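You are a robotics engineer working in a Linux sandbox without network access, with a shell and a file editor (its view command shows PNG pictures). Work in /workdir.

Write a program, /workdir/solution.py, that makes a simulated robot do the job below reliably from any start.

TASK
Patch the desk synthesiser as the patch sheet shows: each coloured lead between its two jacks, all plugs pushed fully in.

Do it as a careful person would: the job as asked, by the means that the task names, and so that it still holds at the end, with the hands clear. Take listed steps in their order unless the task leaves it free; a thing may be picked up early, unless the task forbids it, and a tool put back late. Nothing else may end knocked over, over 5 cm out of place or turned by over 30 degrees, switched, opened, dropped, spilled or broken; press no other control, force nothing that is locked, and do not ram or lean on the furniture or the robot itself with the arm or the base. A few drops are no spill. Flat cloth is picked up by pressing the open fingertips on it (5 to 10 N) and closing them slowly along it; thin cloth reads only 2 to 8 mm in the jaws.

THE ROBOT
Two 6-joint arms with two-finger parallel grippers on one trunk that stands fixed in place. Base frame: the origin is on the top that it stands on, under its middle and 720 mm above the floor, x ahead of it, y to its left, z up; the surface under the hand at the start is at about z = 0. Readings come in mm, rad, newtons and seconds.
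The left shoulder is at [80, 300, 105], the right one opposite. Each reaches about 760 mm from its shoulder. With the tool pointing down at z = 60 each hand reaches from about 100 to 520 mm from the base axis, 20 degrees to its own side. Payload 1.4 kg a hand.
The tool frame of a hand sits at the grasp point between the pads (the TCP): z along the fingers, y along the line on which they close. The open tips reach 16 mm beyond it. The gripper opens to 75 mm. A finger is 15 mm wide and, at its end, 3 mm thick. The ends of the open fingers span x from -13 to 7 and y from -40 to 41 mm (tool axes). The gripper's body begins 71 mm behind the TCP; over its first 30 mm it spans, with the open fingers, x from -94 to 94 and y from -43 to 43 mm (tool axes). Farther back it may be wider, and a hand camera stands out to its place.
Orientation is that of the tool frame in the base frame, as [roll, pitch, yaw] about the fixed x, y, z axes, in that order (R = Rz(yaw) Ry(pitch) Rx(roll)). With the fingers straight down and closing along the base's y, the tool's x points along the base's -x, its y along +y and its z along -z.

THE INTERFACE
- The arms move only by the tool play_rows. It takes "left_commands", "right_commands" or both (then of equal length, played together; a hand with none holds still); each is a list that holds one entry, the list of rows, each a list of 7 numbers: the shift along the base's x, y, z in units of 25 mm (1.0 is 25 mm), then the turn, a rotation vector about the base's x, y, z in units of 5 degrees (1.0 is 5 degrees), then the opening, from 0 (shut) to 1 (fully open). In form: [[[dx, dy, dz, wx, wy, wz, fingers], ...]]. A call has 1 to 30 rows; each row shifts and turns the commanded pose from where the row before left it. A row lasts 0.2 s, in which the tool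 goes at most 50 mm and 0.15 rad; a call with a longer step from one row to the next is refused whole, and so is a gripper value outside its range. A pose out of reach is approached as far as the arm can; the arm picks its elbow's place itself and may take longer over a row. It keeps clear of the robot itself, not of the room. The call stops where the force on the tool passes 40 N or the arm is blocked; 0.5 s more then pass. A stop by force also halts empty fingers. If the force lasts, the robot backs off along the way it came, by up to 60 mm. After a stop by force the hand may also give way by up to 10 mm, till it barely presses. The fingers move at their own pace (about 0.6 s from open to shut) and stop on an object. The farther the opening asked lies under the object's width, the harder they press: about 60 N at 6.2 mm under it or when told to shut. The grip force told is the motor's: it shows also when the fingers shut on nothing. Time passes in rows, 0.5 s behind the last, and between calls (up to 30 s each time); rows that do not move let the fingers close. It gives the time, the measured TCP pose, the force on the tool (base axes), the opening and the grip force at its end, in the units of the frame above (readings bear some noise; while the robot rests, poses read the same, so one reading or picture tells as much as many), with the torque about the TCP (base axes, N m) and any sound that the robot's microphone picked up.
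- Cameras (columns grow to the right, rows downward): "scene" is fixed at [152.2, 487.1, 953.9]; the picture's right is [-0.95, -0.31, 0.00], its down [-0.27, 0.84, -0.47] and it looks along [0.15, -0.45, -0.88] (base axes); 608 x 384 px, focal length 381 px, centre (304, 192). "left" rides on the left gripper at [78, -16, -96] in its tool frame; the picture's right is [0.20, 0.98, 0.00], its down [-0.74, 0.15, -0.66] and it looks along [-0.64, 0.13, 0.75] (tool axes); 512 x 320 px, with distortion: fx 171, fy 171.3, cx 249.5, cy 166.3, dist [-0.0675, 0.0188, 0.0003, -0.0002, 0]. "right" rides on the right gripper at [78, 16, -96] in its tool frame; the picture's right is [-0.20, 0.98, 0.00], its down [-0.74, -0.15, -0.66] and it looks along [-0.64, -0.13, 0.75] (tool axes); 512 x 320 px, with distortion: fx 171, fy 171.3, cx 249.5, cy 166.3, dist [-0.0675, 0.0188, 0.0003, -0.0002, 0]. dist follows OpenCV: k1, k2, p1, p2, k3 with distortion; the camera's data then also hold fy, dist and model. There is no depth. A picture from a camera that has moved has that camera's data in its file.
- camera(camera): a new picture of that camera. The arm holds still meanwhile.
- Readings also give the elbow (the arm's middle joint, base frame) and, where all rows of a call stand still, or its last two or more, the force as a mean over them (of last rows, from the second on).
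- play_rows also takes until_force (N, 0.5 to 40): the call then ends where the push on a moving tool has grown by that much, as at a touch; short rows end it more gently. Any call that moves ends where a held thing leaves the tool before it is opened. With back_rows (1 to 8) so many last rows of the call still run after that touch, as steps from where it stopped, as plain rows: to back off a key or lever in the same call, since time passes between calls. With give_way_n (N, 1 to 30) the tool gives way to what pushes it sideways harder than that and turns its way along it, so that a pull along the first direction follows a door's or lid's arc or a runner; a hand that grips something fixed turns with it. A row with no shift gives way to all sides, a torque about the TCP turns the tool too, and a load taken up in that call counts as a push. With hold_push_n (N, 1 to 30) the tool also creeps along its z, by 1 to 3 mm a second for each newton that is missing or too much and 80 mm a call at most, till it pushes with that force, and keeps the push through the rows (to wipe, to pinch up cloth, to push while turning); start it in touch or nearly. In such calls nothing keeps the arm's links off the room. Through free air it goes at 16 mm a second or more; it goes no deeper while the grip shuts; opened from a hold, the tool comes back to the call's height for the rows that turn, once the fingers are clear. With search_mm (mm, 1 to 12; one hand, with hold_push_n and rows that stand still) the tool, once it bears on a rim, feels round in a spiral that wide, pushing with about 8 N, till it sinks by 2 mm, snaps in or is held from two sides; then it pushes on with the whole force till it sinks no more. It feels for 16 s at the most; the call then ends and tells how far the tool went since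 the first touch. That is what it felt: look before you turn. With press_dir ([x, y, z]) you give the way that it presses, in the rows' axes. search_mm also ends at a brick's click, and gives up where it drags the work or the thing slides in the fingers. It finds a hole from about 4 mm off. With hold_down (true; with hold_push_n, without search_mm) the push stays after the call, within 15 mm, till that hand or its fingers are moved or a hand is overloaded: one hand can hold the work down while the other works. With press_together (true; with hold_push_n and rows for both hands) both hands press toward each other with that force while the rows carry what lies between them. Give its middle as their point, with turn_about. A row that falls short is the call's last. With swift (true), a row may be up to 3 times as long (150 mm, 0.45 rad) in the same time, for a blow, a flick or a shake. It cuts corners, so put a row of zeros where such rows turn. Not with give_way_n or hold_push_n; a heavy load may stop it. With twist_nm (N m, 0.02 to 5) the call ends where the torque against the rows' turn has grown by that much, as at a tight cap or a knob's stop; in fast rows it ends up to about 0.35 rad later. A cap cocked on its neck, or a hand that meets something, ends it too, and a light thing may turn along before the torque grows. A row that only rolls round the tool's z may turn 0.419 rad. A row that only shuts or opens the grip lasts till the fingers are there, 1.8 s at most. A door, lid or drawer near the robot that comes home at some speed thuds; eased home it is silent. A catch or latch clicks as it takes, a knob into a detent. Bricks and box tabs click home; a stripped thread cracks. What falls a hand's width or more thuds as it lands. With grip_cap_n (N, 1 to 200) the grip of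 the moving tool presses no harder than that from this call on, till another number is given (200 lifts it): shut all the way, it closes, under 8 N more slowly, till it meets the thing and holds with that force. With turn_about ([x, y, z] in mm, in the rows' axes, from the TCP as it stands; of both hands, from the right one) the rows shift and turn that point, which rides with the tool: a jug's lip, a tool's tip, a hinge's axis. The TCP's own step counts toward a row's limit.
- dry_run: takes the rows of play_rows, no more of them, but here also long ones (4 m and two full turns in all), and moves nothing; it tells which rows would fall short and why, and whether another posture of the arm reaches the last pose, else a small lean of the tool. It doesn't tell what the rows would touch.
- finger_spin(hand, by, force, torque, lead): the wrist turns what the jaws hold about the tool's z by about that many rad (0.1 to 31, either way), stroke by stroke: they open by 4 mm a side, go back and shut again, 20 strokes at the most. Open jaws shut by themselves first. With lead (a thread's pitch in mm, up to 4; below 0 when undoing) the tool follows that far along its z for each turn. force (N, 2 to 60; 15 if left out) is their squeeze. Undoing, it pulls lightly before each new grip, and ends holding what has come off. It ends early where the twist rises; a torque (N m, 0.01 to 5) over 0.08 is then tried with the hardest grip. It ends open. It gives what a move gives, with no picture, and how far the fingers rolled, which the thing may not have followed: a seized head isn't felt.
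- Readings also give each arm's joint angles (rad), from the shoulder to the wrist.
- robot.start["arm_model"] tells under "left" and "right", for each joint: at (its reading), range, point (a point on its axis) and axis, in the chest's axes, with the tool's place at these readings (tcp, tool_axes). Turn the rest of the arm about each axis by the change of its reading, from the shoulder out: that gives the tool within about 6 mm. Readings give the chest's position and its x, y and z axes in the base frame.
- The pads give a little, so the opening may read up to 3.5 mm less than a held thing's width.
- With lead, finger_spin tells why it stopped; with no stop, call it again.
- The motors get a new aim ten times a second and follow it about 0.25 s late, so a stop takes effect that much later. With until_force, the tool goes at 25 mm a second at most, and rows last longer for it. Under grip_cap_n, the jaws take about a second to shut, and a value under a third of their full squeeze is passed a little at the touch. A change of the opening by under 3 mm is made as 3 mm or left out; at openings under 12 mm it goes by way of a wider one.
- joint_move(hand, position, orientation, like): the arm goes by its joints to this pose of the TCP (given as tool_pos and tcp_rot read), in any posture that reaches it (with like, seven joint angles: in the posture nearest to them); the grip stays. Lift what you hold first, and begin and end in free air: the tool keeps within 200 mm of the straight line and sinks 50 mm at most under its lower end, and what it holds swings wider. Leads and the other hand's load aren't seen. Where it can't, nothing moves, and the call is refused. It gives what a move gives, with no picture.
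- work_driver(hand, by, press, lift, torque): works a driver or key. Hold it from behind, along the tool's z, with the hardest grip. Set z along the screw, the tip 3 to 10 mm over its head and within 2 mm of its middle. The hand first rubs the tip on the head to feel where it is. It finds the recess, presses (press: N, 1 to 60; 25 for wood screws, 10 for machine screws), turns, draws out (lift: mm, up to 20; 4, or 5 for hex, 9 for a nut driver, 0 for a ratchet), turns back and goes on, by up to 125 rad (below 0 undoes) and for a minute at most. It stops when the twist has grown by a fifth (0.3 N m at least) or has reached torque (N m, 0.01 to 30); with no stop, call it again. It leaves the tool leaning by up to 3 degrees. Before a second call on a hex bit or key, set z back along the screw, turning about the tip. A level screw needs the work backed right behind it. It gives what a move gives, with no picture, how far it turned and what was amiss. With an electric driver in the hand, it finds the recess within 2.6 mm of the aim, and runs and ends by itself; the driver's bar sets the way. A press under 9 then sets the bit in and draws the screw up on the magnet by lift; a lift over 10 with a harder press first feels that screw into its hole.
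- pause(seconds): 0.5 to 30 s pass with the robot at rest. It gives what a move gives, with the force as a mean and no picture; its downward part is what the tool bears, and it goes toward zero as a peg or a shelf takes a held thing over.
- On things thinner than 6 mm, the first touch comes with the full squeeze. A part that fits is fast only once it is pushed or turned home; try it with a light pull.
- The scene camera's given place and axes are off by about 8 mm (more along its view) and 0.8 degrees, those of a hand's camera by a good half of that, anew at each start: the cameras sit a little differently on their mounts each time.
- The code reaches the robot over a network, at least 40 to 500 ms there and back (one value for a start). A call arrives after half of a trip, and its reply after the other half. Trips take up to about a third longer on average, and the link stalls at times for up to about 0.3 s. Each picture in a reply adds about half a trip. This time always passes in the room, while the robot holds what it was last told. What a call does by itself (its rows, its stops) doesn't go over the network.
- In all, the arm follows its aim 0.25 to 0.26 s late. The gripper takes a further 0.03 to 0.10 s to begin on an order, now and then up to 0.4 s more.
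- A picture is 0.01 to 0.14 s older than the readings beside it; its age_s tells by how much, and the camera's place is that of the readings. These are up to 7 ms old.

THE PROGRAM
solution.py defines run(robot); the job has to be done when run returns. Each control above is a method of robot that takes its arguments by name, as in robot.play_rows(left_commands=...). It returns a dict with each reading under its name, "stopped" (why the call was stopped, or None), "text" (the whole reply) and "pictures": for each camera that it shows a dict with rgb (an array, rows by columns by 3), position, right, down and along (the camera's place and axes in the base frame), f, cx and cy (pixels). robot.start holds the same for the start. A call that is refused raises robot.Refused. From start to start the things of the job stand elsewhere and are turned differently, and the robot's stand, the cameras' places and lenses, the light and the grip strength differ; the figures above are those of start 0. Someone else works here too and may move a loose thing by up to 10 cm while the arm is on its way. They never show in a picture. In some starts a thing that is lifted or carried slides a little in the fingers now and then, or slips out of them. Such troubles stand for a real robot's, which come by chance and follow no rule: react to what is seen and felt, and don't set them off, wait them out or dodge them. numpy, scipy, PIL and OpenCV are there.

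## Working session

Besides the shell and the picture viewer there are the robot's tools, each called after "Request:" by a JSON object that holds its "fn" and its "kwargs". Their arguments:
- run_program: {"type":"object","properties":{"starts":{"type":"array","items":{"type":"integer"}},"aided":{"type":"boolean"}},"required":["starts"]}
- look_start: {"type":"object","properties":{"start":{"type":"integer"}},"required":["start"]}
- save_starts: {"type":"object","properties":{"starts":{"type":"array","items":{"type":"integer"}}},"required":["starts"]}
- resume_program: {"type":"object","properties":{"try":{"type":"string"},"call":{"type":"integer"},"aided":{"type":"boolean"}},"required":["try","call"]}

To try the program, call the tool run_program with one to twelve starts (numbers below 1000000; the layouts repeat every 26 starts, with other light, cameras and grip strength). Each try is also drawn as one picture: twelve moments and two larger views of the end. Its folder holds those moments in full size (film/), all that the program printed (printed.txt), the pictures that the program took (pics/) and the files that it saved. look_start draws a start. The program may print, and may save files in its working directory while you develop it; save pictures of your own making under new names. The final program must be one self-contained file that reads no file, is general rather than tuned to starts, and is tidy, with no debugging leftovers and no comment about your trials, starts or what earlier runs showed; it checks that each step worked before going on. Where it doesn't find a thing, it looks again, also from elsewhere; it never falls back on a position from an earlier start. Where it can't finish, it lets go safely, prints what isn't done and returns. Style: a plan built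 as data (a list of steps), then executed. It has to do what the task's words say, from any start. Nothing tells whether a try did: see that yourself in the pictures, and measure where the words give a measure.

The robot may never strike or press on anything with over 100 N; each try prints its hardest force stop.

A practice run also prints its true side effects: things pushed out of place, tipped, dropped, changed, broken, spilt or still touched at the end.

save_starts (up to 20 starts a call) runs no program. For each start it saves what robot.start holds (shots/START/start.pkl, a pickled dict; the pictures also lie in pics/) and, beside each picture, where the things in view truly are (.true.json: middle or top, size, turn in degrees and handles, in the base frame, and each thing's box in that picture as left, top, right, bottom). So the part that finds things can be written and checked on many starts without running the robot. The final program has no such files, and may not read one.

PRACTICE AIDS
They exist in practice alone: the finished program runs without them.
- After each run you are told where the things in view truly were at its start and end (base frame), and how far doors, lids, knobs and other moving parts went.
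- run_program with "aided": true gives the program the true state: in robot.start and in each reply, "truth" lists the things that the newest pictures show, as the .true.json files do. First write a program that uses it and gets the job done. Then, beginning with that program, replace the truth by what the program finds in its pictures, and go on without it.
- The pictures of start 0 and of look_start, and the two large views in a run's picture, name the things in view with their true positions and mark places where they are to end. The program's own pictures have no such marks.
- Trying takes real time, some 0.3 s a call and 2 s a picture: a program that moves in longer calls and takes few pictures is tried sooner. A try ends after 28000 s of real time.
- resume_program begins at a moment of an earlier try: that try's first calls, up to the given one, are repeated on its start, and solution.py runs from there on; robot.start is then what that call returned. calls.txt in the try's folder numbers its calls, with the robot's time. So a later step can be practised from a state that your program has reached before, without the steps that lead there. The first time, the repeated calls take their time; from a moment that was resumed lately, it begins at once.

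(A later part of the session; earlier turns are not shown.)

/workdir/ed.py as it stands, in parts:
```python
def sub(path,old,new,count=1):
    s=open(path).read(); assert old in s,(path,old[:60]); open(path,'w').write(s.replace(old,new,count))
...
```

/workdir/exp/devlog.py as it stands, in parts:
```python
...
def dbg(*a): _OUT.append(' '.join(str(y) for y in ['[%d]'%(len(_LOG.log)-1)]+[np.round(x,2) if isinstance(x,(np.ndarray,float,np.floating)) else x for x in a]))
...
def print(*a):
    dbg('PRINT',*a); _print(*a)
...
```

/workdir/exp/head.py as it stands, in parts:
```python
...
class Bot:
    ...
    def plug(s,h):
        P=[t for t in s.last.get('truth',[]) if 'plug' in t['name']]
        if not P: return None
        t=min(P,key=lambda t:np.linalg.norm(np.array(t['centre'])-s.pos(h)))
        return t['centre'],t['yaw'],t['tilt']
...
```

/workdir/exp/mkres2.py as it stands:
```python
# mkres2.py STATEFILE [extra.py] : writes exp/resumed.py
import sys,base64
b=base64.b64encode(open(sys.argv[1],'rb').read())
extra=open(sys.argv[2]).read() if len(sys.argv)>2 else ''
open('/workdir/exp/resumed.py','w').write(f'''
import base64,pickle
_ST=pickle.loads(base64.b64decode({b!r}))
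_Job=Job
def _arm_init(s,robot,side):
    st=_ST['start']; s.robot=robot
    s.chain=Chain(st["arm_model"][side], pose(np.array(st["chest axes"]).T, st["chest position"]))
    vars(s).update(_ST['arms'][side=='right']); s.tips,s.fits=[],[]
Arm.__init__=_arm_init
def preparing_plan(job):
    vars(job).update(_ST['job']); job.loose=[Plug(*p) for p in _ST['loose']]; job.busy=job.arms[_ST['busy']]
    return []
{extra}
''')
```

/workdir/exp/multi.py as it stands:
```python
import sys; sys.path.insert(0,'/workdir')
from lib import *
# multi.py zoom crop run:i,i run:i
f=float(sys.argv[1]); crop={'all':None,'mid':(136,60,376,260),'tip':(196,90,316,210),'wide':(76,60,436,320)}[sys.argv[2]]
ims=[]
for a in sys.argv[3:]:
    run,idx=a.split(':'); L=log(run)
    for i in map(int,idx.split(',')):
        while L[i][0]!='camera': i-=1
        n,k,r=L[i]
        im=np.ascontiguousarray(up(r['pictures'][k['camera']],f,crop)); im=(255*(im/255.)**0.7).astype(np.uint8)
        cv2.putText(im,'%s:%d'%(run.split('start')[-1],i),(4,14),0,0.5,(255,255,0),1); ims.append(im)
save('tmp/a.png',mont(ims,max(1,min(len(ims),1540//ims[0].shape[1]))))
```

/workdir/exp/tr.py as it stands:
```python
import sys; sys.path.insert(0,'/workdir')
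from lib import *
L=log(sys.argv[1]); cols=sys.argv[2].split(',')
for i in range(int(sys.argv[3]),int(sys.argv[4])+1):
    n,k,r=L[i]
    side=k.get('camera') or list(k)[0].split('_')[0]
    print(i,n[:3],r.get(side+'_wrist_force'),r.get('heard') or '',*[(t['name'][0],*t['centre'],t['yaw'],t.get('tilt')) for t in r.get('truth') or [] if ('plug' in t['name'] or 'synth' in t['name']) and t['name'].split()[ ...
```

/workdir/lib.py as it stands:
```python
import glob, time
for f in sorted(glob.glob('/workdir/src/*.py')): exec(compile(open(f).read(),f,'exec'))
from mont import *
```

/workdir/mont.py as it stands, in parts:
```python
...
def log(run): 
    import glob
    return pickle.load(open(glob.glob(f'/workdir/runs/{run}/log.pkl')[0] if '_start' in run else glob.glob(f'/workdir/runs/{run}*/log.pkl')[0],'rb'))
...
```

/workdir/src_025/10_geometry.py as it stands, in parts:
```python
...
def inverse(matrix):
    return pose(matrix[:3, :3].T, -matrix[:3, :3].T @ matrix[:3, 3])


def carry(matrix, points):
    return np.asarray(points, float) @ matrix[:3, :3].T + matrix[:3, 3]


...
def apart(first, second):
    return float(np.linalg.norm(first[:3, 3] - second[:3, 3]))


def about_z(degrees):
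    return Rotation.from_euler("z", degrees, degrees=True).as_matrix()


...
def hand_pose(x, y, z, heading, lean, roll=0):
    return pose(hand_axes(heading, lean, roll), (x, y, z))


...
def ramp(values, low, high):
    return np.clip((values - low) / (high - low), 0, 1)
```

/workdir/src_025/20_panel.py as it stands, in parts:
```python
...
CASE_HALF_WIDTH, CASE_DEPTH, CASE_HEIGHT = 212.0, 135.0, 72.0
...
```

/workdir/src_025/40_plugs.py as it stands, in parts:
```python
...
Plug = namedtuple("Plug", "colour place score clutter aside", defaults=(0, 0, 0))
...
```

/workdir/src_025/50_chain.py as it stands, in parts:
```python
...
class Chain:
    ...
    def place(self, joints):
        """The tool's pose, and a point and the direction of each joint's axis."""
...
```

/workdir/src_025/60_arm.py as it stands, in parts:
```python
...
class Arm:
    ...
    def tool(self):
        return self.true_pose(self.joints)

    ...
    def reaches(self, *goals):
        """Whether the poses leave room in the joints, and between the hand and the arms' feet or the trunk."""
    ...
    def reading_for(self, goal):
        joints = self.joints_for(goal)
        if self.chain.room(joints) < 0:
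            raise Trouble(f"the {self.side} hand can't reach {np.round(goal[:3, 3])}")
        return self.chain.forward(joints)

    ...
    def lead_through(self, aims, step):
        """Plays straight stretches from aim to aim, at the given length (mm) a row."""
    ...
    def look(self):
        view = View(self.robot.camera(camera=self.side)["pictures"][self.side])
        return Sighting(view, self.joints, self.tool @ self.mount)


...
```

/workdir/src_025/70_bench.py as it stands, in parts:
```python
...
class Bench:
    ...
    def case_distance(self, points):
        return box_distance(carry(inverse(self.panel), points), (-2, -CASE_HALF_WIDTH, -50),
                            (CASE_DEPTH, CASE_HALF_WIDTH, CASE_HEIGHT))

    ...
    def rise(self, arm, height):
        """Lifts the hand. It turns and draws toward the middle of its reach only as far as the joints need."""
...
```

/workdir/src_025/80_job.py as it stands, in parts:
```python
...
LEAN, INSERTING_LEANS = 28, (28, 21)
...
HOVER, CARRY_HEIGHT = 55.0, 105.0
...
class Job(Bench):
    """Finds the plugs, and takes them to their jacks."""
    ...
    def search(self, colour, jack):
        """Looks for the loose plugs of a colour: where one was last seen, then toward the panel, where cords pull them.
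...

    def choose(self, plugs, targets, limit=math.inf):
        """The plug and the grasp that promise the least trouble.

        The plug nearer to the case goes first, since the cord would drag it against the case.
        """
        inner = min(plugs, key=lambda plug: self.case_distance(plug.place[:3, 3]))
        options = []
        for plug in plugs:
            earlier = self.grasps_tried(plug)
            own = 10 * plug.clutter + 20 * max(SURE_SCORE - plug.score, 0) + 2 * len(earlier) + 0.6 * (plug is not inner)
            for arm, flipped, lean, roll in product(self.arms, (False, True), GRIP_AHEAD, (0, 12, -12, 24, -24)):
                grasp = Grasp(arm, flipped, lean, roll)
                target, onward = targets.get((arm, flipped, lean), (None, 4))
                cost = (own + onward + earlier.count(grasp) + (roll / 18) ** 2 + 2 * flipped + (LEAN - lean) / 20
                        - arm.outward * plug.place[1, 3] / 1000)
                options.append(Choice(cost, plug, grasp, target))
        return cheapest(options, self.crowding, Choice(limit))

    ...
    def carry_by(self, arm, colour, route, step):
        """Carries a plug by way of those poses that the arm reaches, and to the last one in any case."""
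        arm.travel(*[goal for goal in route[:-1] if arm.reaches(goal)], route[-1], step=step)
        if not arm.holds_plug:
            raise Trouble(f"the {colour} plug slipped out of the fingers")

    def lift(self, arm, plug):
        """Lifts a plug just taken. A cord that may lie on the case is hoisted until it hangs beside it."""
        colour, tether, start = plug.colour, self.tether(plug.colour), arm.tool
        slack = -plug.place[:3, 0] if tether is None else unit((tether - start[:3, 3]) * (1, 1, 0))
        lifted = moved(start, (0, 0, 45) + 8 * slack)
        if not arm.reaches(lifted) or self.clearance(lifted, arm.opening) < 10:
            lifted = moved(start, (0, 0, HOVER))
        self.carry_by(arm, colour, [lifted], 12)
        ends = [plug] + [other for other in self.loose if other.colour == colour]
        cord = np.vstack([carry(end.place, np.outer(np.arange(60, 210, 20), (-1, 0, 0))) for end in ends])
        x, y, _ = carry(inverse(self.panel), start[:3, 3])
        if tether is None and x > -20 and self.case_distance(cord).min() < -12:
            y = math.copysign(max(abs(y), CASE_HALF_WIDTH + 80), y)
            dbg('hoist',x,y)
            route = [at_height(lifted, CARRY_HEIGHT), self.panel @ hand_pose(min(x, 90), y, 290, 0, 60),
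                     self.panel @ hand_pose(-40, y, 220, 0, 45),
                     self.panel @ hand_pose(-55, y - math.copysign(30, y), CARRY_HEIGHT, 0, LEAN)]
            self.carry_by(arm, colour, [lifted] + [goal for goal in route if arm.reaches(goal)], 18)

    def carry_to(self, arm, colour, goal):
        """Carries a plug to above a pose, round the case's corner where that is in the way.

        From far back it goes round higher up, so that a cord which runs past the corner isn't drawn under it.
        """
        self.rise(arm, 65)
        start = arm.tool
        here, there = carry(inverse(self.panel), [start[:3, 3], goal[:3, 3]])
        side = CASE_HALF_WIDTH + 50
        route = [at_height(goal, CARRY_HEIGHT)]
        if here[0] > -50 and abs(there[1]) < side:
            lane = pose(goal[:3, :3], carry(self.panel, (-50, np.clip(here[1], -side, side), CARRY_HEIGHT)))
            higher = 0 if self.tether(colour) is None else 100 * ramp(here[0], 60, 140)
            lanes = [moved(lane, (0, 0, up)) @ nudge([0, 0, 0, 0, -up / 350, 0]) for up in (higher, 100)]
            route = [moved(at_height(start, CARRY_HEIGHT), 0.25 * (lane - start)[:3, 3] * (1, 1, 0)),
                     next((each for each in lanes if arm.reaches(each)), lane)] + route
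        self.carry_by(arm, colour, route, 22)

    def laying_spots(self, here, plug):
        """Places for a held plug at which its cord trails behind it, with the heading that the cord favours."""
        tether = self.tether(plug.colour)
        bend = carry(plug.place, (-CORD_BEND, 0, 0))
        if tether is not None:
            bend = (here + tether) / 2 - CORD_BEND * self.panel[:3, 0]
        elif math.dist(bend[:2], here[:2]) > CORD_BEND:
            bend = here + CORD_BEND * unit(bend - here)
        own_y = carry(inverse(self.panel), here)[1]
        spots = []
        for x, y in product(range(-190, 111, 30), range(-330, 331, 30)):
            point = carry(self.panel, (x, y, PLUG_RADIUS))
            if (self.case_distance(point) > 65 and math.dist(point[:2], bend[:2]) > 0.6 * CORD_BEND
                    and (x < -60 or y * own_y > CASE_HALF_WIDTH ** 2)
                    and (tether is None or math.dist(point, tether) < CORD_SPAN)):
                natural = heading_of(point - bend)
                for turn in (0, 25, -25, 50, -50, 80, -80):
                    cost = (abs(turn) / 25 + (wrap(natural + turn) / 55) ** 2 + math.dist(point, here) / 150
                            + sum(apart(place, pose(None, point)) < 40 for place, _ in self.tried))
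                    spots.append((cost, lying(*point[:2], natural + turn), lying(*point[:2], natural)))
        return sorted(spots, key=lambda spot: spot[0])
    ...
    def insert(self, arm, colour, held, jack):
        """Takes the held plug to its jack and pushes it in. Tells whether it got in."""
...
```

```bash
cd /workdir; python3 - <<'P'
from ed import *
sub(J,'''        self.carry_by(arm, colour, route, 22)

    def laying_spots''','''        try:
            self.carry_by(arm, colour, route, 22)
        except Trouble:
            if not arm.holds_plug or len(route) == 1:
                raise
            self.free_cord(arm, colour, np.sign(here[1]))
            self.carry_by(arm, colour, route[1:], 22)

    def free_cord(self, arm, colour, side):
        """Draws a cord that is caught under the case's left (1) or right (-1) front corner out from there."""
        corner = np.array([0, side * CASE_HALF_WIDTH, 0])
        length = math.dist(carry(self.panel, corner), arm.tool[:3, 3])
        route = [self.panel @ hand_pose(*(corner + span * about_z(side * bearing)[:, 0])[:2], height, side * heading, LEAN)
                 for span, bearing, height, heading in ((0.6 * length, 150, CARRY_HEIGHT, 0), (length, 110, 60, 30),
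                                                        (length + 60, 105, 45, 45))]
        route = [goal for goal in route if arm.reaches(goal)]
        dbg('free',length,len(route))
        arm.lead_through([arm.reading_for(goal) for goal in route], 15)
        dbg('freed',apart(arm.aim,arm.reading),arm.force,arm.look() and 0)
        self.rise(arm, CARRY_HEIGHT)

    def laying_spots''')
P
python3 exp/mkres2.py tmp/state_025_start112_166.pkl; ./mk.sh exp/resumed.py; grep -n "def hand_pose" -A8 src/10_geometry.py
```

```text
60:def hand_pose(x, y, z, heading, lean, roll=0):
61-    return pose(hand_axes(heading, lean, roll), (x, y, z))
62-
63-
64-def moved(matrix, shift):
65-    return pose(None, shift) @ matrix
66-
67-
68-def at_height(matrix, z):
```

Request:
{"fn": "resume_program", "kwargs": {"try": "025_start112", "call": 166, "aided": true}}

```text
start 112: the program ran to its end; ended at 940 s after 221 calls; force stops 1, the hardest at 40 N; side effects: none; picture: runs/026_start112/film.png
truly, at the start (base frame, mm): red patch lead middle [395.0, 375.0, 3.0]; red plug middle [517.0, 356.0, 6.0], turned -89.0 degrees; yellow patch lead middle [210.0, -281.0, 3.0]; yellow plug middle [331.0, -258.0, 6.0], turned -89.0 degrees; yellow plug middle [332.0, -298.0, 6.0], turned -89.0 degrees; blue patch lead middle [269.0, 298.0, 3.0]; blue plug middle [392.0, 316.0, 6.0], turned -91.0 degrees; blue plug middle [391.0, 276.0, 6.0], turned -91.0 degrees; green patch lead middle [401.0, -237.0, 3.0]; green plug middle [522.0, -267.0, 6.0], turned -113.0 degrees; green plug middle [506.0, -304.0, 6.0], turned -113.0 degrees; orange patch lead middle [252.0, -444.0, 3.0]; orange plug middle [371.0, -410.0, 6.0], turned -83.0 degrees; orange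 plug middle [376.0, -450.0, 6.0], turned -83.0 degrees; diffuser block middle [400.0, 523.0, 53.0], turned -90.0 degrees; diffuser block middle [324.0, 523.0, 28.0], turned -94.0 degrees
truly, at the end (base frame, mm): red patch lead middle [215.0, 117.0, 14.0]; red plug middle [332.0, 80.0, 30.0], turned -89.0 degrees; red plug middle [331.0, 144.0, 30.0], turned -89.0 degrees; yellow patch lead middle [244.0, -1.0, 14.0]; yellow plug middle [335.0, -112.0, 30.0], turned -90.0 degrees; yellow plug middle [332.0, 112.0, 30.0], turned -89.0 degrees; blue patch lead middle [217.0, 20.0, 14.0]; blue plug middle [334.0, -16.0, 30.0], turned -89.0 degrees; blue plug middle [333.0, 48.0, 30.0], turned -89.0 degrees; green patch lead middle [280.0, -153.0, 30.0]; green plug middle [335.0, -80.0, 30.0], turned -88.0 degrees; green plug middle [336.0, -174.0, 33.0], turned -85.0 degrees; orange patch lead middle [221.0, -169.0, 15.0]; orange plug middle [335.0, -144.0, 30.0], turned -88.0 degrees; orange plug middle [336.0, -208.0, 30.0], turned -90.0 degrees; diffuser block middle [248.0, 675.0, 28.0], turned -85.0 degrees
green lead into FILTER OUT: the right arm fell short of [ 333. -377.  105.]
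green lead into FILTER OUT: something is in the right fingers' way
green lead into FILTER OUT: the right arm fell short of [ 246. -231.   29.]
check all plugs: the right arm was stopped: stopped in row 1 (right hand): the force on the tool passed its limit at 40 N (the readings are from after the stop); the commanded pose is now the measured one
The synthesiser is patched.
calls 222 real 1027 s cpu 55
```

```bash
cd /workdir; cat runs/026_start112/dbg.txt | cut -c1-200 | head -150
```

```text
[0] STEP orange lead into AMPLIFIER LEVEL
[2] right sees o0.85/0.07+0(363,-445,5) o0.84/0.15+0(359,-405,6)
[2] take orange [ 363.87 -445.74] 5.86 right (False, 28, 0, 0, 28.0) 0.86 11
[4] right sees o0.85/0.18+0(362,-445,7) o0.85/0.21+0(357,-405,7)
[7] touch -0.19 [-1.5 -0.3  7.7]
[7] down [-0.33 -0.47 -0.16] -0.19
[13] hold [-0.04  0.28] 0.95 10.7
[14] aimed -9 [0. 0.] [-9.31 -0.97 -0.62]
[15] aimed -6 [0. 0.] [-8.58 -1.28 -2.84]
[16] aimed -3 [0. 0.] [-1.62  1.31  1.38]
[17] aimed 0.5 [0. 0.] [-1.02  0.25 -0.61]
[18] aimed 1.5 [0. 0.] [ 1.33 -0.11 -0.33]
[19] press [15 16] [25.92 -3.81  3.28] [-3.4  0.7 -2.5] snap
[20] press [27.92 13.  ] [26.31 -4.12  2.19] [-11.2  -1.8   2.5] 
[21] press [23.61  0.  ] [23.77 -2.14  1.3 ] [-1.9  0.3  1. ] 
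[25] seating 11 [1.17 0.27] 0.97
[25] STEP orange lead into ENVELOPE OUT
[27] right sees o0.95/0.01+0(328,-361,-53)
[27] take orange [ 328.69 -361.73] -53.64 right (False, 28, 0, 0, 28.0) -0.31 9
[29] right sees o0.97/0.00+0(328,-361,-53)
[32] touch -0.55 [-1.5 -0.1  9.4]
[32] down [ 0.54  0.26 -0.54] -0.55
[38] panel moved [ 7.89 -6.6   0.16 -0.    0.    0.04] 0.45
[38] hold [-0.18 -0.08] 0.96 10.7
[39] aimed -9 [0. 0.] [-11.69  -1.8   -2.81]
[40] aimed -6 [0. 0.] [-5.6   1.19 -0.05]
[41] aimed -3 [0. 0.] [-3.85  0.13  0.13]
[42] aimed 0.5 [0. 0.] [ 1.85 -0.07 -0.15]
[43] press [15 16] [18.38 -1.99  0.82] [-6.   1.  -1.4] snap
[44] press [20.38 13.  ] [18.4  -2.02  0.24] [-8.2 -0.1  3.2] 
[45] press [15.7  0. ] [15.95 -0.06 -0.32] [-0.6 -0.1 -0.3] 
[48] seating 9 [1.14 0.04] 0.96
[48] STEP red lead into SEQUENCER PITCH
[53] left sees r0.96/0.07+0(500,360,1) r0.95/0.13+0(498,400,1)
[53] take red [500.31 360.13] 1.02 left (False, 28, 0, 0, 28.0) 0.31 0
[55] left sees r0.97/0.02+0(498,361,1) r0.97/0.11+0(496,401,1)
[58] touch 0.26 [0.1 0.8 5.1]
[58] down [0.55 0.27 0.26] 0.26
[64] hold [-0.53  0.03] 0.97 10.3
[65] aimed -9 [0. 0.] [-9.18  0.37 -0.48]
[66] aimed -6 [0. 0.] [-7.06  0.24 -1.84]
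[67] aimed -3 [0. 0.] [-2.59  0.33  0.69]
[68] aimed 0.5 [0. 0.] [-0.5   1.07 -0.87]
[69] aimed 1.5 [0. 0.] [ 1.75 -0.09 -0.5 ]
[70] press [15 16] [18.4   2.45  1.71] [-7.8 -0.3 -0.6] snap
[71] press [20.4 13. ] [18.23  2.92  0.67] [-11.2   0.    1.8] 
[72] press [15.53  0.  ] [15.08  0.23  0.21] [-0.6  0.8 -0.4] 
[75] seating 0 [ 1.32 -0.13] 0.96
[75] STEP red lead into OSCILLATOR PITCH
[77] left sees r0.96/0.07+0(403,368,26)
[77] take red [403.17 368.98] 26.51 left (False, 28, 0, 0, 28.0) 0.28 2
[79] left sees r0.97/0.08+0(400,369,26)
[82] touch -0.12 [-2.7 -0.6  7.9]
[82] down [ 0.88  0.38 -0.11] -0.12
[88] hold [ 0.04 -0.11] 0.95 10.7
[89] aimed -9 [0. 0.] [-8.75 -0.82 -1.13]
[90] aimed -6 [0. 0.] [-6.62  1.56 -1.21]
[91] aimed -3 [0. 0.] [-2.51  0.12  1.26]
[92] aimed 0.5 [0. 0.] [-0.4   0.01 -0.43]
[93] press [15 16] [17.65  3.56  1.64] [-7.7  0.   0.6] snap
[94] press [19.65 13.  ] [17.42  3.73  1.22] [-10.8  -1.5   2.3] 
[95] press [14.72  0.  ] [14.61  1.12  0.18] [-1.  -0.7  1.5] 
[98] seating 2 [1.23 0.07] 0.97
[98] STEP green lead into FILTER OUT
[103] right sees g0.95/0.00+0(531,-254,-18)
[103] take green [ 531.24 -254.95] -18.11 right (False, 21, 12, 0, 28.0) 1.42 7
[105] right sees g0.96/0.00+0(530,-255,-18)
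[108] touch -0.72 [0.4 0.1 5. ]
[108] down [-0.09  0.1  -0.67] -0.72
[112] free 166.34 3
[114] freed 55.85 [ 1.  13.8 -2.8] 0
[116] PRINT green lead into FILTER OUT: the right arm fell short of [ 333. -377.  105.]
[116] STEP green lead into FILTER OUT
[124] left sees g0.86/0.11+0(353,-157,-1) g0.67/0.05+0(300,-143,146)
[128] right sees g0.92/0.01+0(372,-131,1) g0.82/0.24+0(312,-361,-149) g0.71/0.00+0(356,-221,-84) g0.67/0.22+0(301,-124,128)
[128] drag green [ 353.11 -157.66] -1.96 at [ 312.49 -133.47] -57.96 right (False, 12, 0, 0, 15.0) [-39.85 -75.08   0.  ] to [ 311.9  -216.33] -11.22 9.61
[130] stretch [ 296.95 -143.3 ] -49.96 0.66 0.03 0 False
[133] stretch [ 299.5 -141.2] -45.96 0.73 0.07 2 True
[135] touch 10.47 [-1.3 -1.4 12. ]
[135] PRINT green lead into FILTER OUT: something is in the right fingers' way
[135] STEP green lead into FILTER OUT
[140] right sees g0.95/0.02+0(311,-362,-147) g0.91/0.00+0(360,-131,0)
[140] drag green [ 360.68 -131.87] 0.17 at [ 311.94 -124.83] -27.83 right (False, 21, 0, 0, 15.0) [ -56.02 -106.12    0.  ] to [ 298.92 -224.07] 9.09 7.3
[142] stretch [ 308.67 -131.02] -27.83 0.52 0.9 -2 True
[145] touch 0.68 [-2.  -0.8  6.9]
[145] down [-0.14  1.97  0.73] 0.68
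[146] cord held 2.2
[148] PRINT green lead into FILTER OUT: the right arm fell short of [ 246. -231.   29.]
[148] STEP check all plugs
[150] PRINT check all plugs: the right arm was stopped: stopped in row 1 (right hand): the force on the tool passed its limit at 40 N (the readings are from after the stop); the commanded pose is now 
[150] STEP check all plugs
[156] panel weak 0.4 25
[156] panel moved [-36.9  -26.98  -0.68   0.     0.    -0.05] 0.4
[156] seating 0 [ 1.28 -0.42] 0.97
[156] seating 1 [ 0.82 -0.26] 0.96
[156] seating 2 [1.1  0.33] 0.95
[158] seating 3 [ 0.55 -0.54] 0.95
[158] seating 5 [0.95 0.2 ] 0.95
[163] seating 8 [1.23 0.59] 0.93
[165] seating 9 [ 0.72 -0.46] 0.93
[165] seating 10 [-3.5   1.39] 0.91
[165] seating 11 [1.04 0.71] 0.9
[165] STEP green lead into FILTER OUT
[167] right sees g0.95/0.06+0(310,-392,-142) g0.71/0.48+0(281,-161,108)
[167] take green [ 310.27 -392.45] -142.03 right (False, 2, -12, 0, 28.0) 5.91 None
[169] right sees g0.93/0.00+0(305,-392,-143)
[172] touch -1.43 [-0.4 -0.1  6. ]
[172] down [-0.34  1.25 -1.41] -1.43
[176] lay [ 297.06 -298.23] -5.47
[183] right sees g0.93/0.00+0(348,-382,-45)
[183] take green [ 348.59 -382.49] -45.57 right (False, 28, 0, 0, 28.0) -0.38 7
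[185] right sees g0.92/0.00+0(348,-380,-43)
[188] touch -0.05 [-1.   0.7  7.3]
[188] down [ 0.19  0.02 -0.02] -0.05
[194] hold [1.08 0.53] 0.86 10.7
[195] aimed -9 [0. 0.] [-9.32 -0.06 -0.72]
[196] aimed -6 [0. 0.] [-8.   -1.04 -2.33]
[197] aimed -3 [0. 0.] [-1.85 -0.16  0.35]
[198] aimed 0.5 [0. 0.] [-1.07 -0.57 -0.02]
[199] aimed 1.5 [0. 0.] [ 2.61  0.55 -0.25]
[200] press [15 16] [18.94 -2.22  2.21] [-8.3 -1.4 -0.9] snap
[201] press [20.94 13.  ] [19.04 -2.38  1.58] [-9.6 -0.1  1.4] 
[202] press [16.34  0.  ] [16.23 -0.26  0.73] [0.7 0.3 0.5] 
[205] seating 7 [-0.06  0.02] 0.91
[205] STEP check all plugs
[210] seating 0 [ 1.7 -0.5] 0.95
[210] seating 1 [ 0.45 -0.33] 0.96
[210] seating 2 [1.18 0.17] 0.96
[212] seating 3 [ 0.82 -0.42] 0.95
[212] seating 5 [0.98 0.18] 0.95
[217] seating 7 [0.11 0.02] 0.91
[217] seating 8 [1.27 0.62] 0.93
[219] seating 9 [ 0.72 -0.4 ] 0.92
[219] seating 10 [-3.04  0.91] 0.93
[219] seating 11 [1.23 0.64] 0.9
[219] STEP clear the left hand
[219] STEP clear the right hand
[221] PRINT The synthesiser is patched.
```

View /workdir/runs/026_start112/film.png

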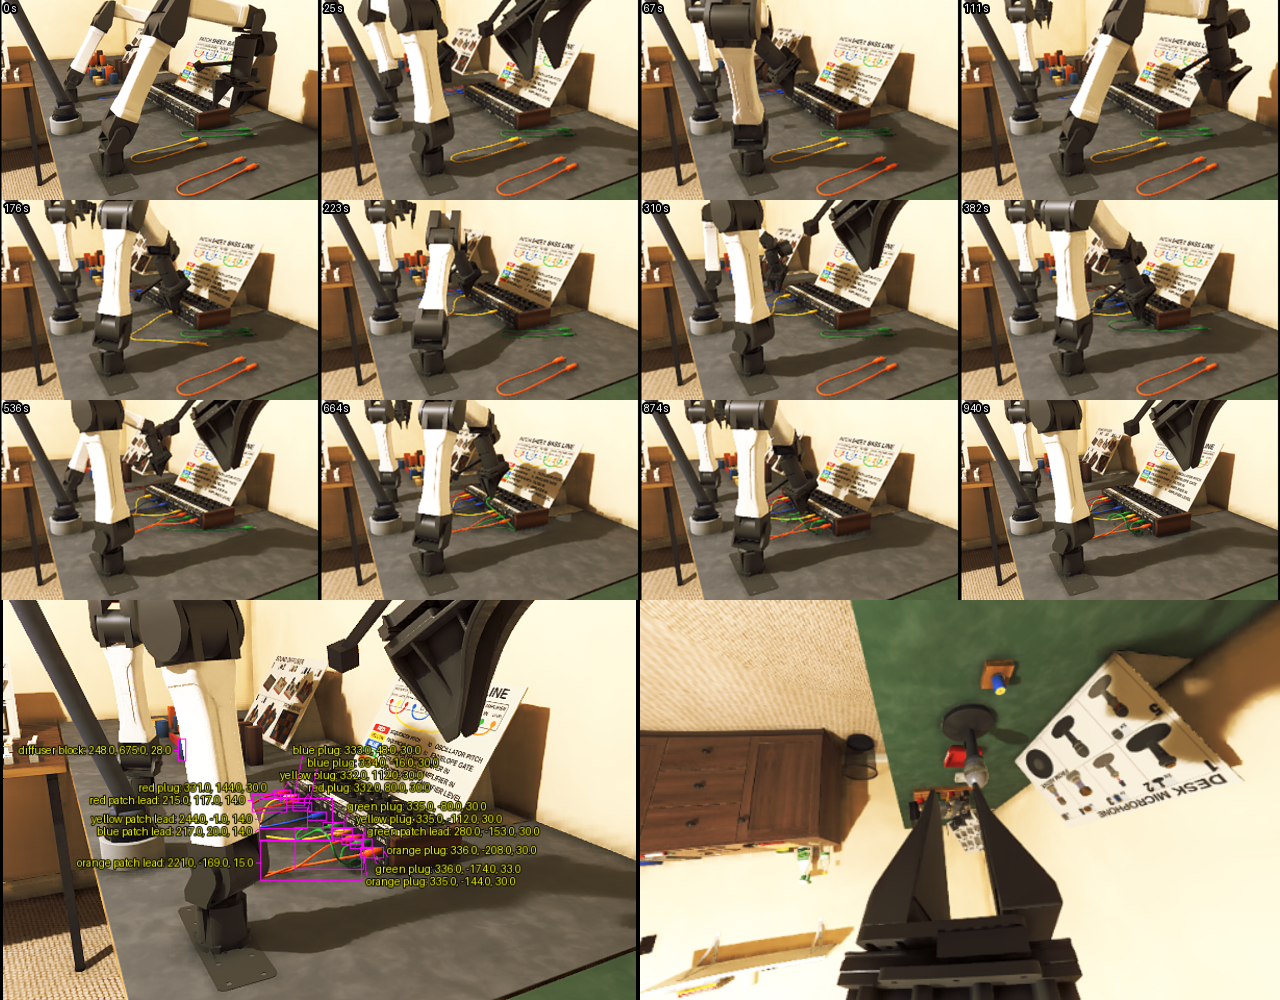

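```bash
cd /workdir; python3 exp/tr.py 026_start112 green,desk 108 130 | cut -c1-200; python3 exp/multi.py 1.5 all 026_start112:38,114,124,128
```

```text
108 pla [0.4, 0.1, 5.0]  ('g', 544.0, -263.0, 6.0, 70.0, 90) ('g', 381.0, -146.0, 30.0, -86.0, 90) ('d', 449.0, 4.0, 36.0, -86.0, 0)
109 pla [0.6, -0.8, 2.9]  ('g', 544.0, -263.0, 6.0, 70.0, 90) ('g', 381.0, -146.0, 30.0, -86.0, 90) ('d', 449.0, 4.0, 36.0, -86.0, 0)
110 pla [-0.5, 0.0, -1.1]  ('g', 534.0, -263.0, 44.0, 68.0, 89) ('g', 381.0, -146.0, 30.0, -86.0, 90) ('d', 449.0, 4.0, 36.0, -86.0, 0)
111 pla [0.8, -4.9, -3.6]  ('g', 347.0, -87.0, 90.0, 108.0, 107) ('g', 358.0, -138.0, 30.0, -89.0, 91) ('d', 437.0, 7.0, 36.0, -90.0, 0)
112 pla [1.8, -1.0, -0.7]  ('g', 347.0, -95.0, 90.0, 108.0, 107) ('g', 358.0, -138.0, 30.0, -89.0, 91) ('d', 437.0, 7.0, 36.0, -90.0, 0)
113 pla [1.0, 13.8, -2.8]  ('g', 354.0, -380.0, 22.0, 69.0, 104) ('g', 358.0, -138.0, 30.0, -89.0, 91)
114 cam None  ('g', 354.0, -380.0, 22.0, 69.0, 104) ('g', 358.0, -138.0, 30.0, -89.0, 91)
115 pla [2.2, 8.0, -6.3]  ('g', 350.0, -355.0, 85.0, 63.0, 97) ('g', 358.0, -138.0, 30.0, -89.0, 91)
116 pla [-0.3, 4.0, -2.7]  ('g', 351.0, -349.0, 86.0, 61.0, 95) ('g', 358.0, -138.0, 30.0, -89.0, 91)
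117 pla [0.7, 0.0, -0.1]  ('g', 351.0, -358.0, 16.0, 62.0, 96) ('g', 358.0, -138.0, 30.0, -89.0, 91)
118 pla [0.0, -0.3, 0.1]  ('g', 352.0, -374.0, 12.0, 19.0, 65) ('g', 358.0, -138.0, 30.0, -89.0, 91)
119 pla [-0.1, -0.1, -0.6]  ('g', 322.0, -369.0, 6.0, 120.0, 90) ('g', 358.0, -138.0, 30.0, -89.0, 91)
120 pla [0.7, 0.4, 0.1]  ('g', 322.0, -369.0, 6.0, 120.0, 90) ('g', 358.0, -138.0, 30.0, -89.0, 91)
121 pla [-0.3, 0.2, -1.1]  ('g', 322.0, -369.0, 6.0, 120.0, 90) ('g', 358.0, -138.0, 30.0, -89.0, 91)
122 pla [2.1, -0.5, 1.8]  ('g', 322.0, -369.0, 6.0, 120.0, 90) ('g', 358.0, -138.0, 30.0, -89.0, 91)
123 pla [-0.2, 1.8, -1.5]  ('g', 322.0, -369.0, 6.0, 120.0, 90) ('g', 358.0, -138.0, 30.0, -89.0, 91) ('d', 437.0, 7.0, 36.0, -90.0, 0)
124 cam None  ('g', 322.0, -369.0, 6.0, 120.0, 90) ('g', 358.0, -138.0, 30.0, -89.0, 91) ('d', 437.0, 7.0, 36.0, -90.0, 0)
125 pla [0.3, -0.6, -0.5]  ('g', 322.0, -369.0, 6.0, 120.0, 90) ('g', 358.0, -138.0, 30.0, -89.0, 91)
126 pla [-0.7, -1.4, -0.2]  ('g', 322.0, -369.0, 6.0, 120.0, 90) ('g', 358.0, -138.0, 30.0, -89.0, 91)
127 pla [-0.2, 0.0, -0.3]  ('g', 322.0, -369.0, 6.0, 120.0, 90) ('g', 358.0, -138.0, 30.0, -89.0, 91) ('d', 437.0, 7.0, 36.0, -90.0, 0)
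128 cam None  ('g', 322.0, -369.0, 6.0, 120.0, 90) ('g', 358.0, -138.0, 30.0, -89.0, 91) ('d', 437.0, 7.0, 36.0, -90.0, 0)
129 pla [1.2, 1.7, 0.6]  ('g', 322.0, -369.0, 6.0, 120.0, 90) ('g', 358.0, -138.0, 30.0, -89.0, 91) ('d', 437.0, 7.0, 36.0, -90.0, 0)
130 cam None  ('g', 322.0, -369.0, 6.0, 120.0, 90) ('g', 358.0, -138.0, 30.0, -89.0, 91) ('d', 437.0, 7.0, 36.0, -90.0, 0)
```

View /workdir/tmp/a.png

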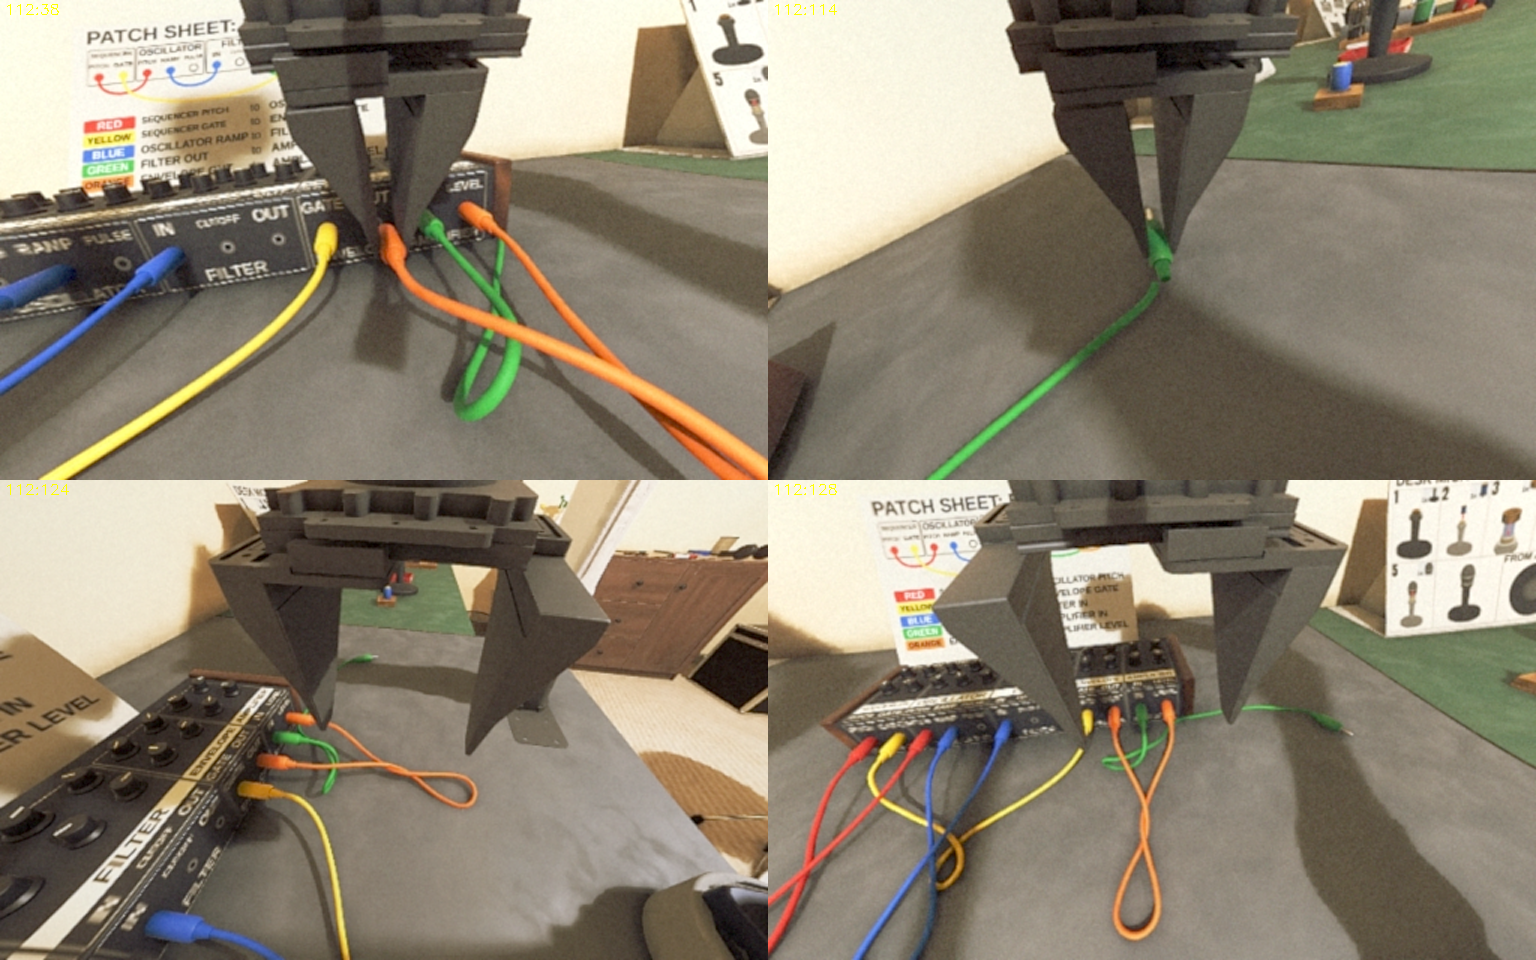

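```bash
cd /workdir; cp src_025/80_job.py src/80_job.py; python3 - <<'P'
from ed import *
sub(J,'''        The plug nearer to the case goes first, since the cord would drag it against the case.
        """
        inner = min(plugs, key=lambda plug: self.case_distance(plug.place[:3, 3]))
''','''        The plug nearer to the case goes first, since it would be dragged against the case, or its cord under a corner.
        """
        inner = min(plugs, key=lambda plug: self.case_distance(plug.place[:3, 3]))
        priority = 0.6 + 2 * (1 - ramp(abs(self.cord_gap(inner)), 15, 30))
''')
sub(J,"+ 0.6 * (plug is not inner)","+ priority * (plug is not inner)")
sub(J,'''    def choose(self, plugs''','''    def cord_gap(self, plug):
        """How far (mm) a cord that runs straight on behind its plug stays from the case."""
        return self.case_distance(carry(plug.place, np.outer(np.arange(60, 210, 10), (-1, 0, 0)))).min()

    def choose(self, plugs''')
sub(J,'''        ends = [plug] + [other for other in self.loose if other.colour == colour]
        cord = np.vstack([carry(end.place, np.outer(np.arange(60, 210, 20), (-1, 0, 0))) for end in ends])
''','''        ends = [plug] + [other for other in self.loose if other.colour == colour]
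''')
sub(J,"self.case_distance(cord).min() < -12","min(map(self.cord_gap, ends)) < -12")
P
cat > exp/gaps.py <<'P'
import sys,glob,re; sys.path.insert(0,'/workdir')
from lib import *
def dbg(*a): pass
seen=set()
for d in sorted(glob.glob('/workdir/runs/02[2-5]*')+glob.glob('/workdir/runs/02[01]*'),reverse=True):
    run=d.split('/')[-1]; lay=int(run.split('start')[1])%26
    if lay in seen: continue
    seen.add(lay); L=log(run)
    first=int(re.search(r'\[(\d+)\] STEP \w+ lead',open(d+'/dbg.txt').read())[1])
    class R: pass
    rb=R(); rb.start=L[0][2]; job=Job(rb); out={}
    for i in range(first+1):
        nt=dict(L[i][2].get('notes',[])).get('plugs')
        if not nt: continue
        job.panel=nt['panel']
        for p in nt['found']:
            p=Plug(*p)
            if p.score>.8 and job.cord_gap(p)<45: out[(p.colour[0],*np.round(p.place[:2,3]/15))]='%s gap %.0f at %s d%.0f'%(p.colour[0],job.cord_gap(p),np.round(carry(inverse(job.panel),p.place[:3,3])[:2]),job.case_distance(p.place[:3,3]))
    print('%2d'%lay,run,' | '.join(out.values()),flush=True)
P
python3 exp/gaps.py | sort -n; grep -n "def ramp" -A3 src/10_geometry.py
```

```text
 0 022_start52 
 1 022_start53 
 2 025_start106 
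 3 022_start55 
 4 022_start56 y gap 20 at [ 101. -241.] d29
 5 025_start109 y gap 39 at [  43. -257.] d45
 6 022_start58 y gap 37 at [  36. -245.] d33 | b gap 15 at [ 99. 290.] d78 | b gap -13 at [121. 256.] d44
 7 024_start111 b gap 5 at [170. 266.] d64
 8 025_start112 g gap 1 at [ 143. -276.] d64 | g gap 38 at [ 126. -312.] d100
 9 022_start61 y gap 45 at [  18. -263.] d51
10 025_start114 
11 023_start63 b gap 26 at [ 85. 244.] d32
12 024_start90 
13 023_start65 y gap 21 at [  91. -256.] d44 | b gap 45 at [ 38. 248.] d36
14 024_start92 y gap 42 at [ 152. -246.] d39 | b gap 26 at [ 28. 253.] d41
15 023_start67 b gap 30 at [178. 266.] d69
16 025_start120 g gap 26 at [ 132. -312.] d100 | b gap 43 at [ 92. 256.] d44
17 023_start69 
18 023_start70 
19 025_start123 
20 025_start124 y gap 37 at [ 217. -245.] d88 | y gap 42 at [ 222. -244.] d93
21 025_start99 y gap 31 at [  52. -251.] d39
22 021_start48 
23 025_start127 
24 025_start128 r gap -12 at [207. 292.] d108 | r gap -48 at [229. 256.] d104
25 025_start129 
119:def ramp(values, low, high):
120-    return np.clip((values - low) / (high - low), 0, 1)
```

```bash
cd /workdir; for r in 022_start58 024_start111 025_start128; do echo == $r; grep -E "take (blue|red)|hoist|PRINT|drag" runs/$r/dbg.txt | cut -c1-170; done; sed -i 's/ramp(abs(self.cord_gap(inner)), 15, 30)/ramp(abs(self.cord_gap(inner)), 10, 20)/' src/80_job.py; ./mk.sh
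```

```text
== 022_start58
[146] take blue [401.48 382.94] 37.16 left (False, 28, -12, 0, 28.0) 1.05 3
[156] hoist 93.08 292.0
[177] take blue [329.4  348.03] 49.65 left (False, 28, -24, 0, 28.0) 1.53 5
[184] PRINT blue lead into FILTER IN: the left arm was stopped: stopped in row 1 (left hand): the force on the tool passed its limit at 40 N (the readings are from after 
[186] take blue [328.76 345.56] 49.11 left (False, 21, -24, 0, 28.0) 4.28 5
[217] take red [486.7  440.96] 6.76 left (False, 28, 0, 0, 28.0) -0.44 0
[252] take red [387.55 444.65] 23.56 left (False, 28, 0, 0, 28.0) -0.43 2
[350] PRINT The synthesiser is patched.
== 024_start111
[99] take red [321.44 442.13] -1.5 left (False, 28, 0, 0, 28.0) 2.59 4
[158] take red [246.33 381.16] 18.02 left (False, 12, -12, 0, 28.0) 5.89 None
[174] take red [312.96 411.29] 14.49 left (False, 28, 0, 0, 28.0) -0.41 2
[198] take blue [421.46 423.51] 20.57 left (False, 28, 0, 0, 28.0) 0.18 3
[223] drag blue [374.55 347.58] 13.0 at [236.11 332.29] 1.0 left (False, 2, -20, 0, 15.0) [-43.78  72.86   0.  ] to [325.59 377.66] -11.66 4.83
[237] take blue [321.8 366.4] 19.36 left (False, 28, -24, 0, 28.0) 1.45 5
[400] PRINT The synthesiser is patched.
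== 025_start128
[130] take blue [465.87 337.53] -4.01 left (False, 28, 0, 0, 28.0) -0.3 3
[167] take blue [393.31 360.05] 37.19 left (False, 28, 0, 0, 28.0) -0.36 5
[214] drag green [346.62  80.85] -82.22 at [302.92 175.32] 25.78 left (False, 21, 0, 0, 15.0) [-76.54 -36.97   0.  ] to [299.58  74.23] -41.22 7.59
[320] take red [548.69 356.54] 30.49 left (False, 21, -12, 0, 28.0) 1.54 0
[327] hoist 200.3 292.0
[353] PRINT red lead into OSCILLATOR PITCH: no hand can take the red plug
[359] drag red [571.41 312.77] 52.1 at [540.44 289.72] 20.1 left (False, 12, -20, 0, 15.0) [-29.22  79.82   0.  ] to [540.21 376.69] 13.86 10.67
[376] take red [542.76 377.11] 61.09 left (False, 21, -12, 0, 28.0) 1.88 2
[488] PRINT The synthesiser is patched.
```

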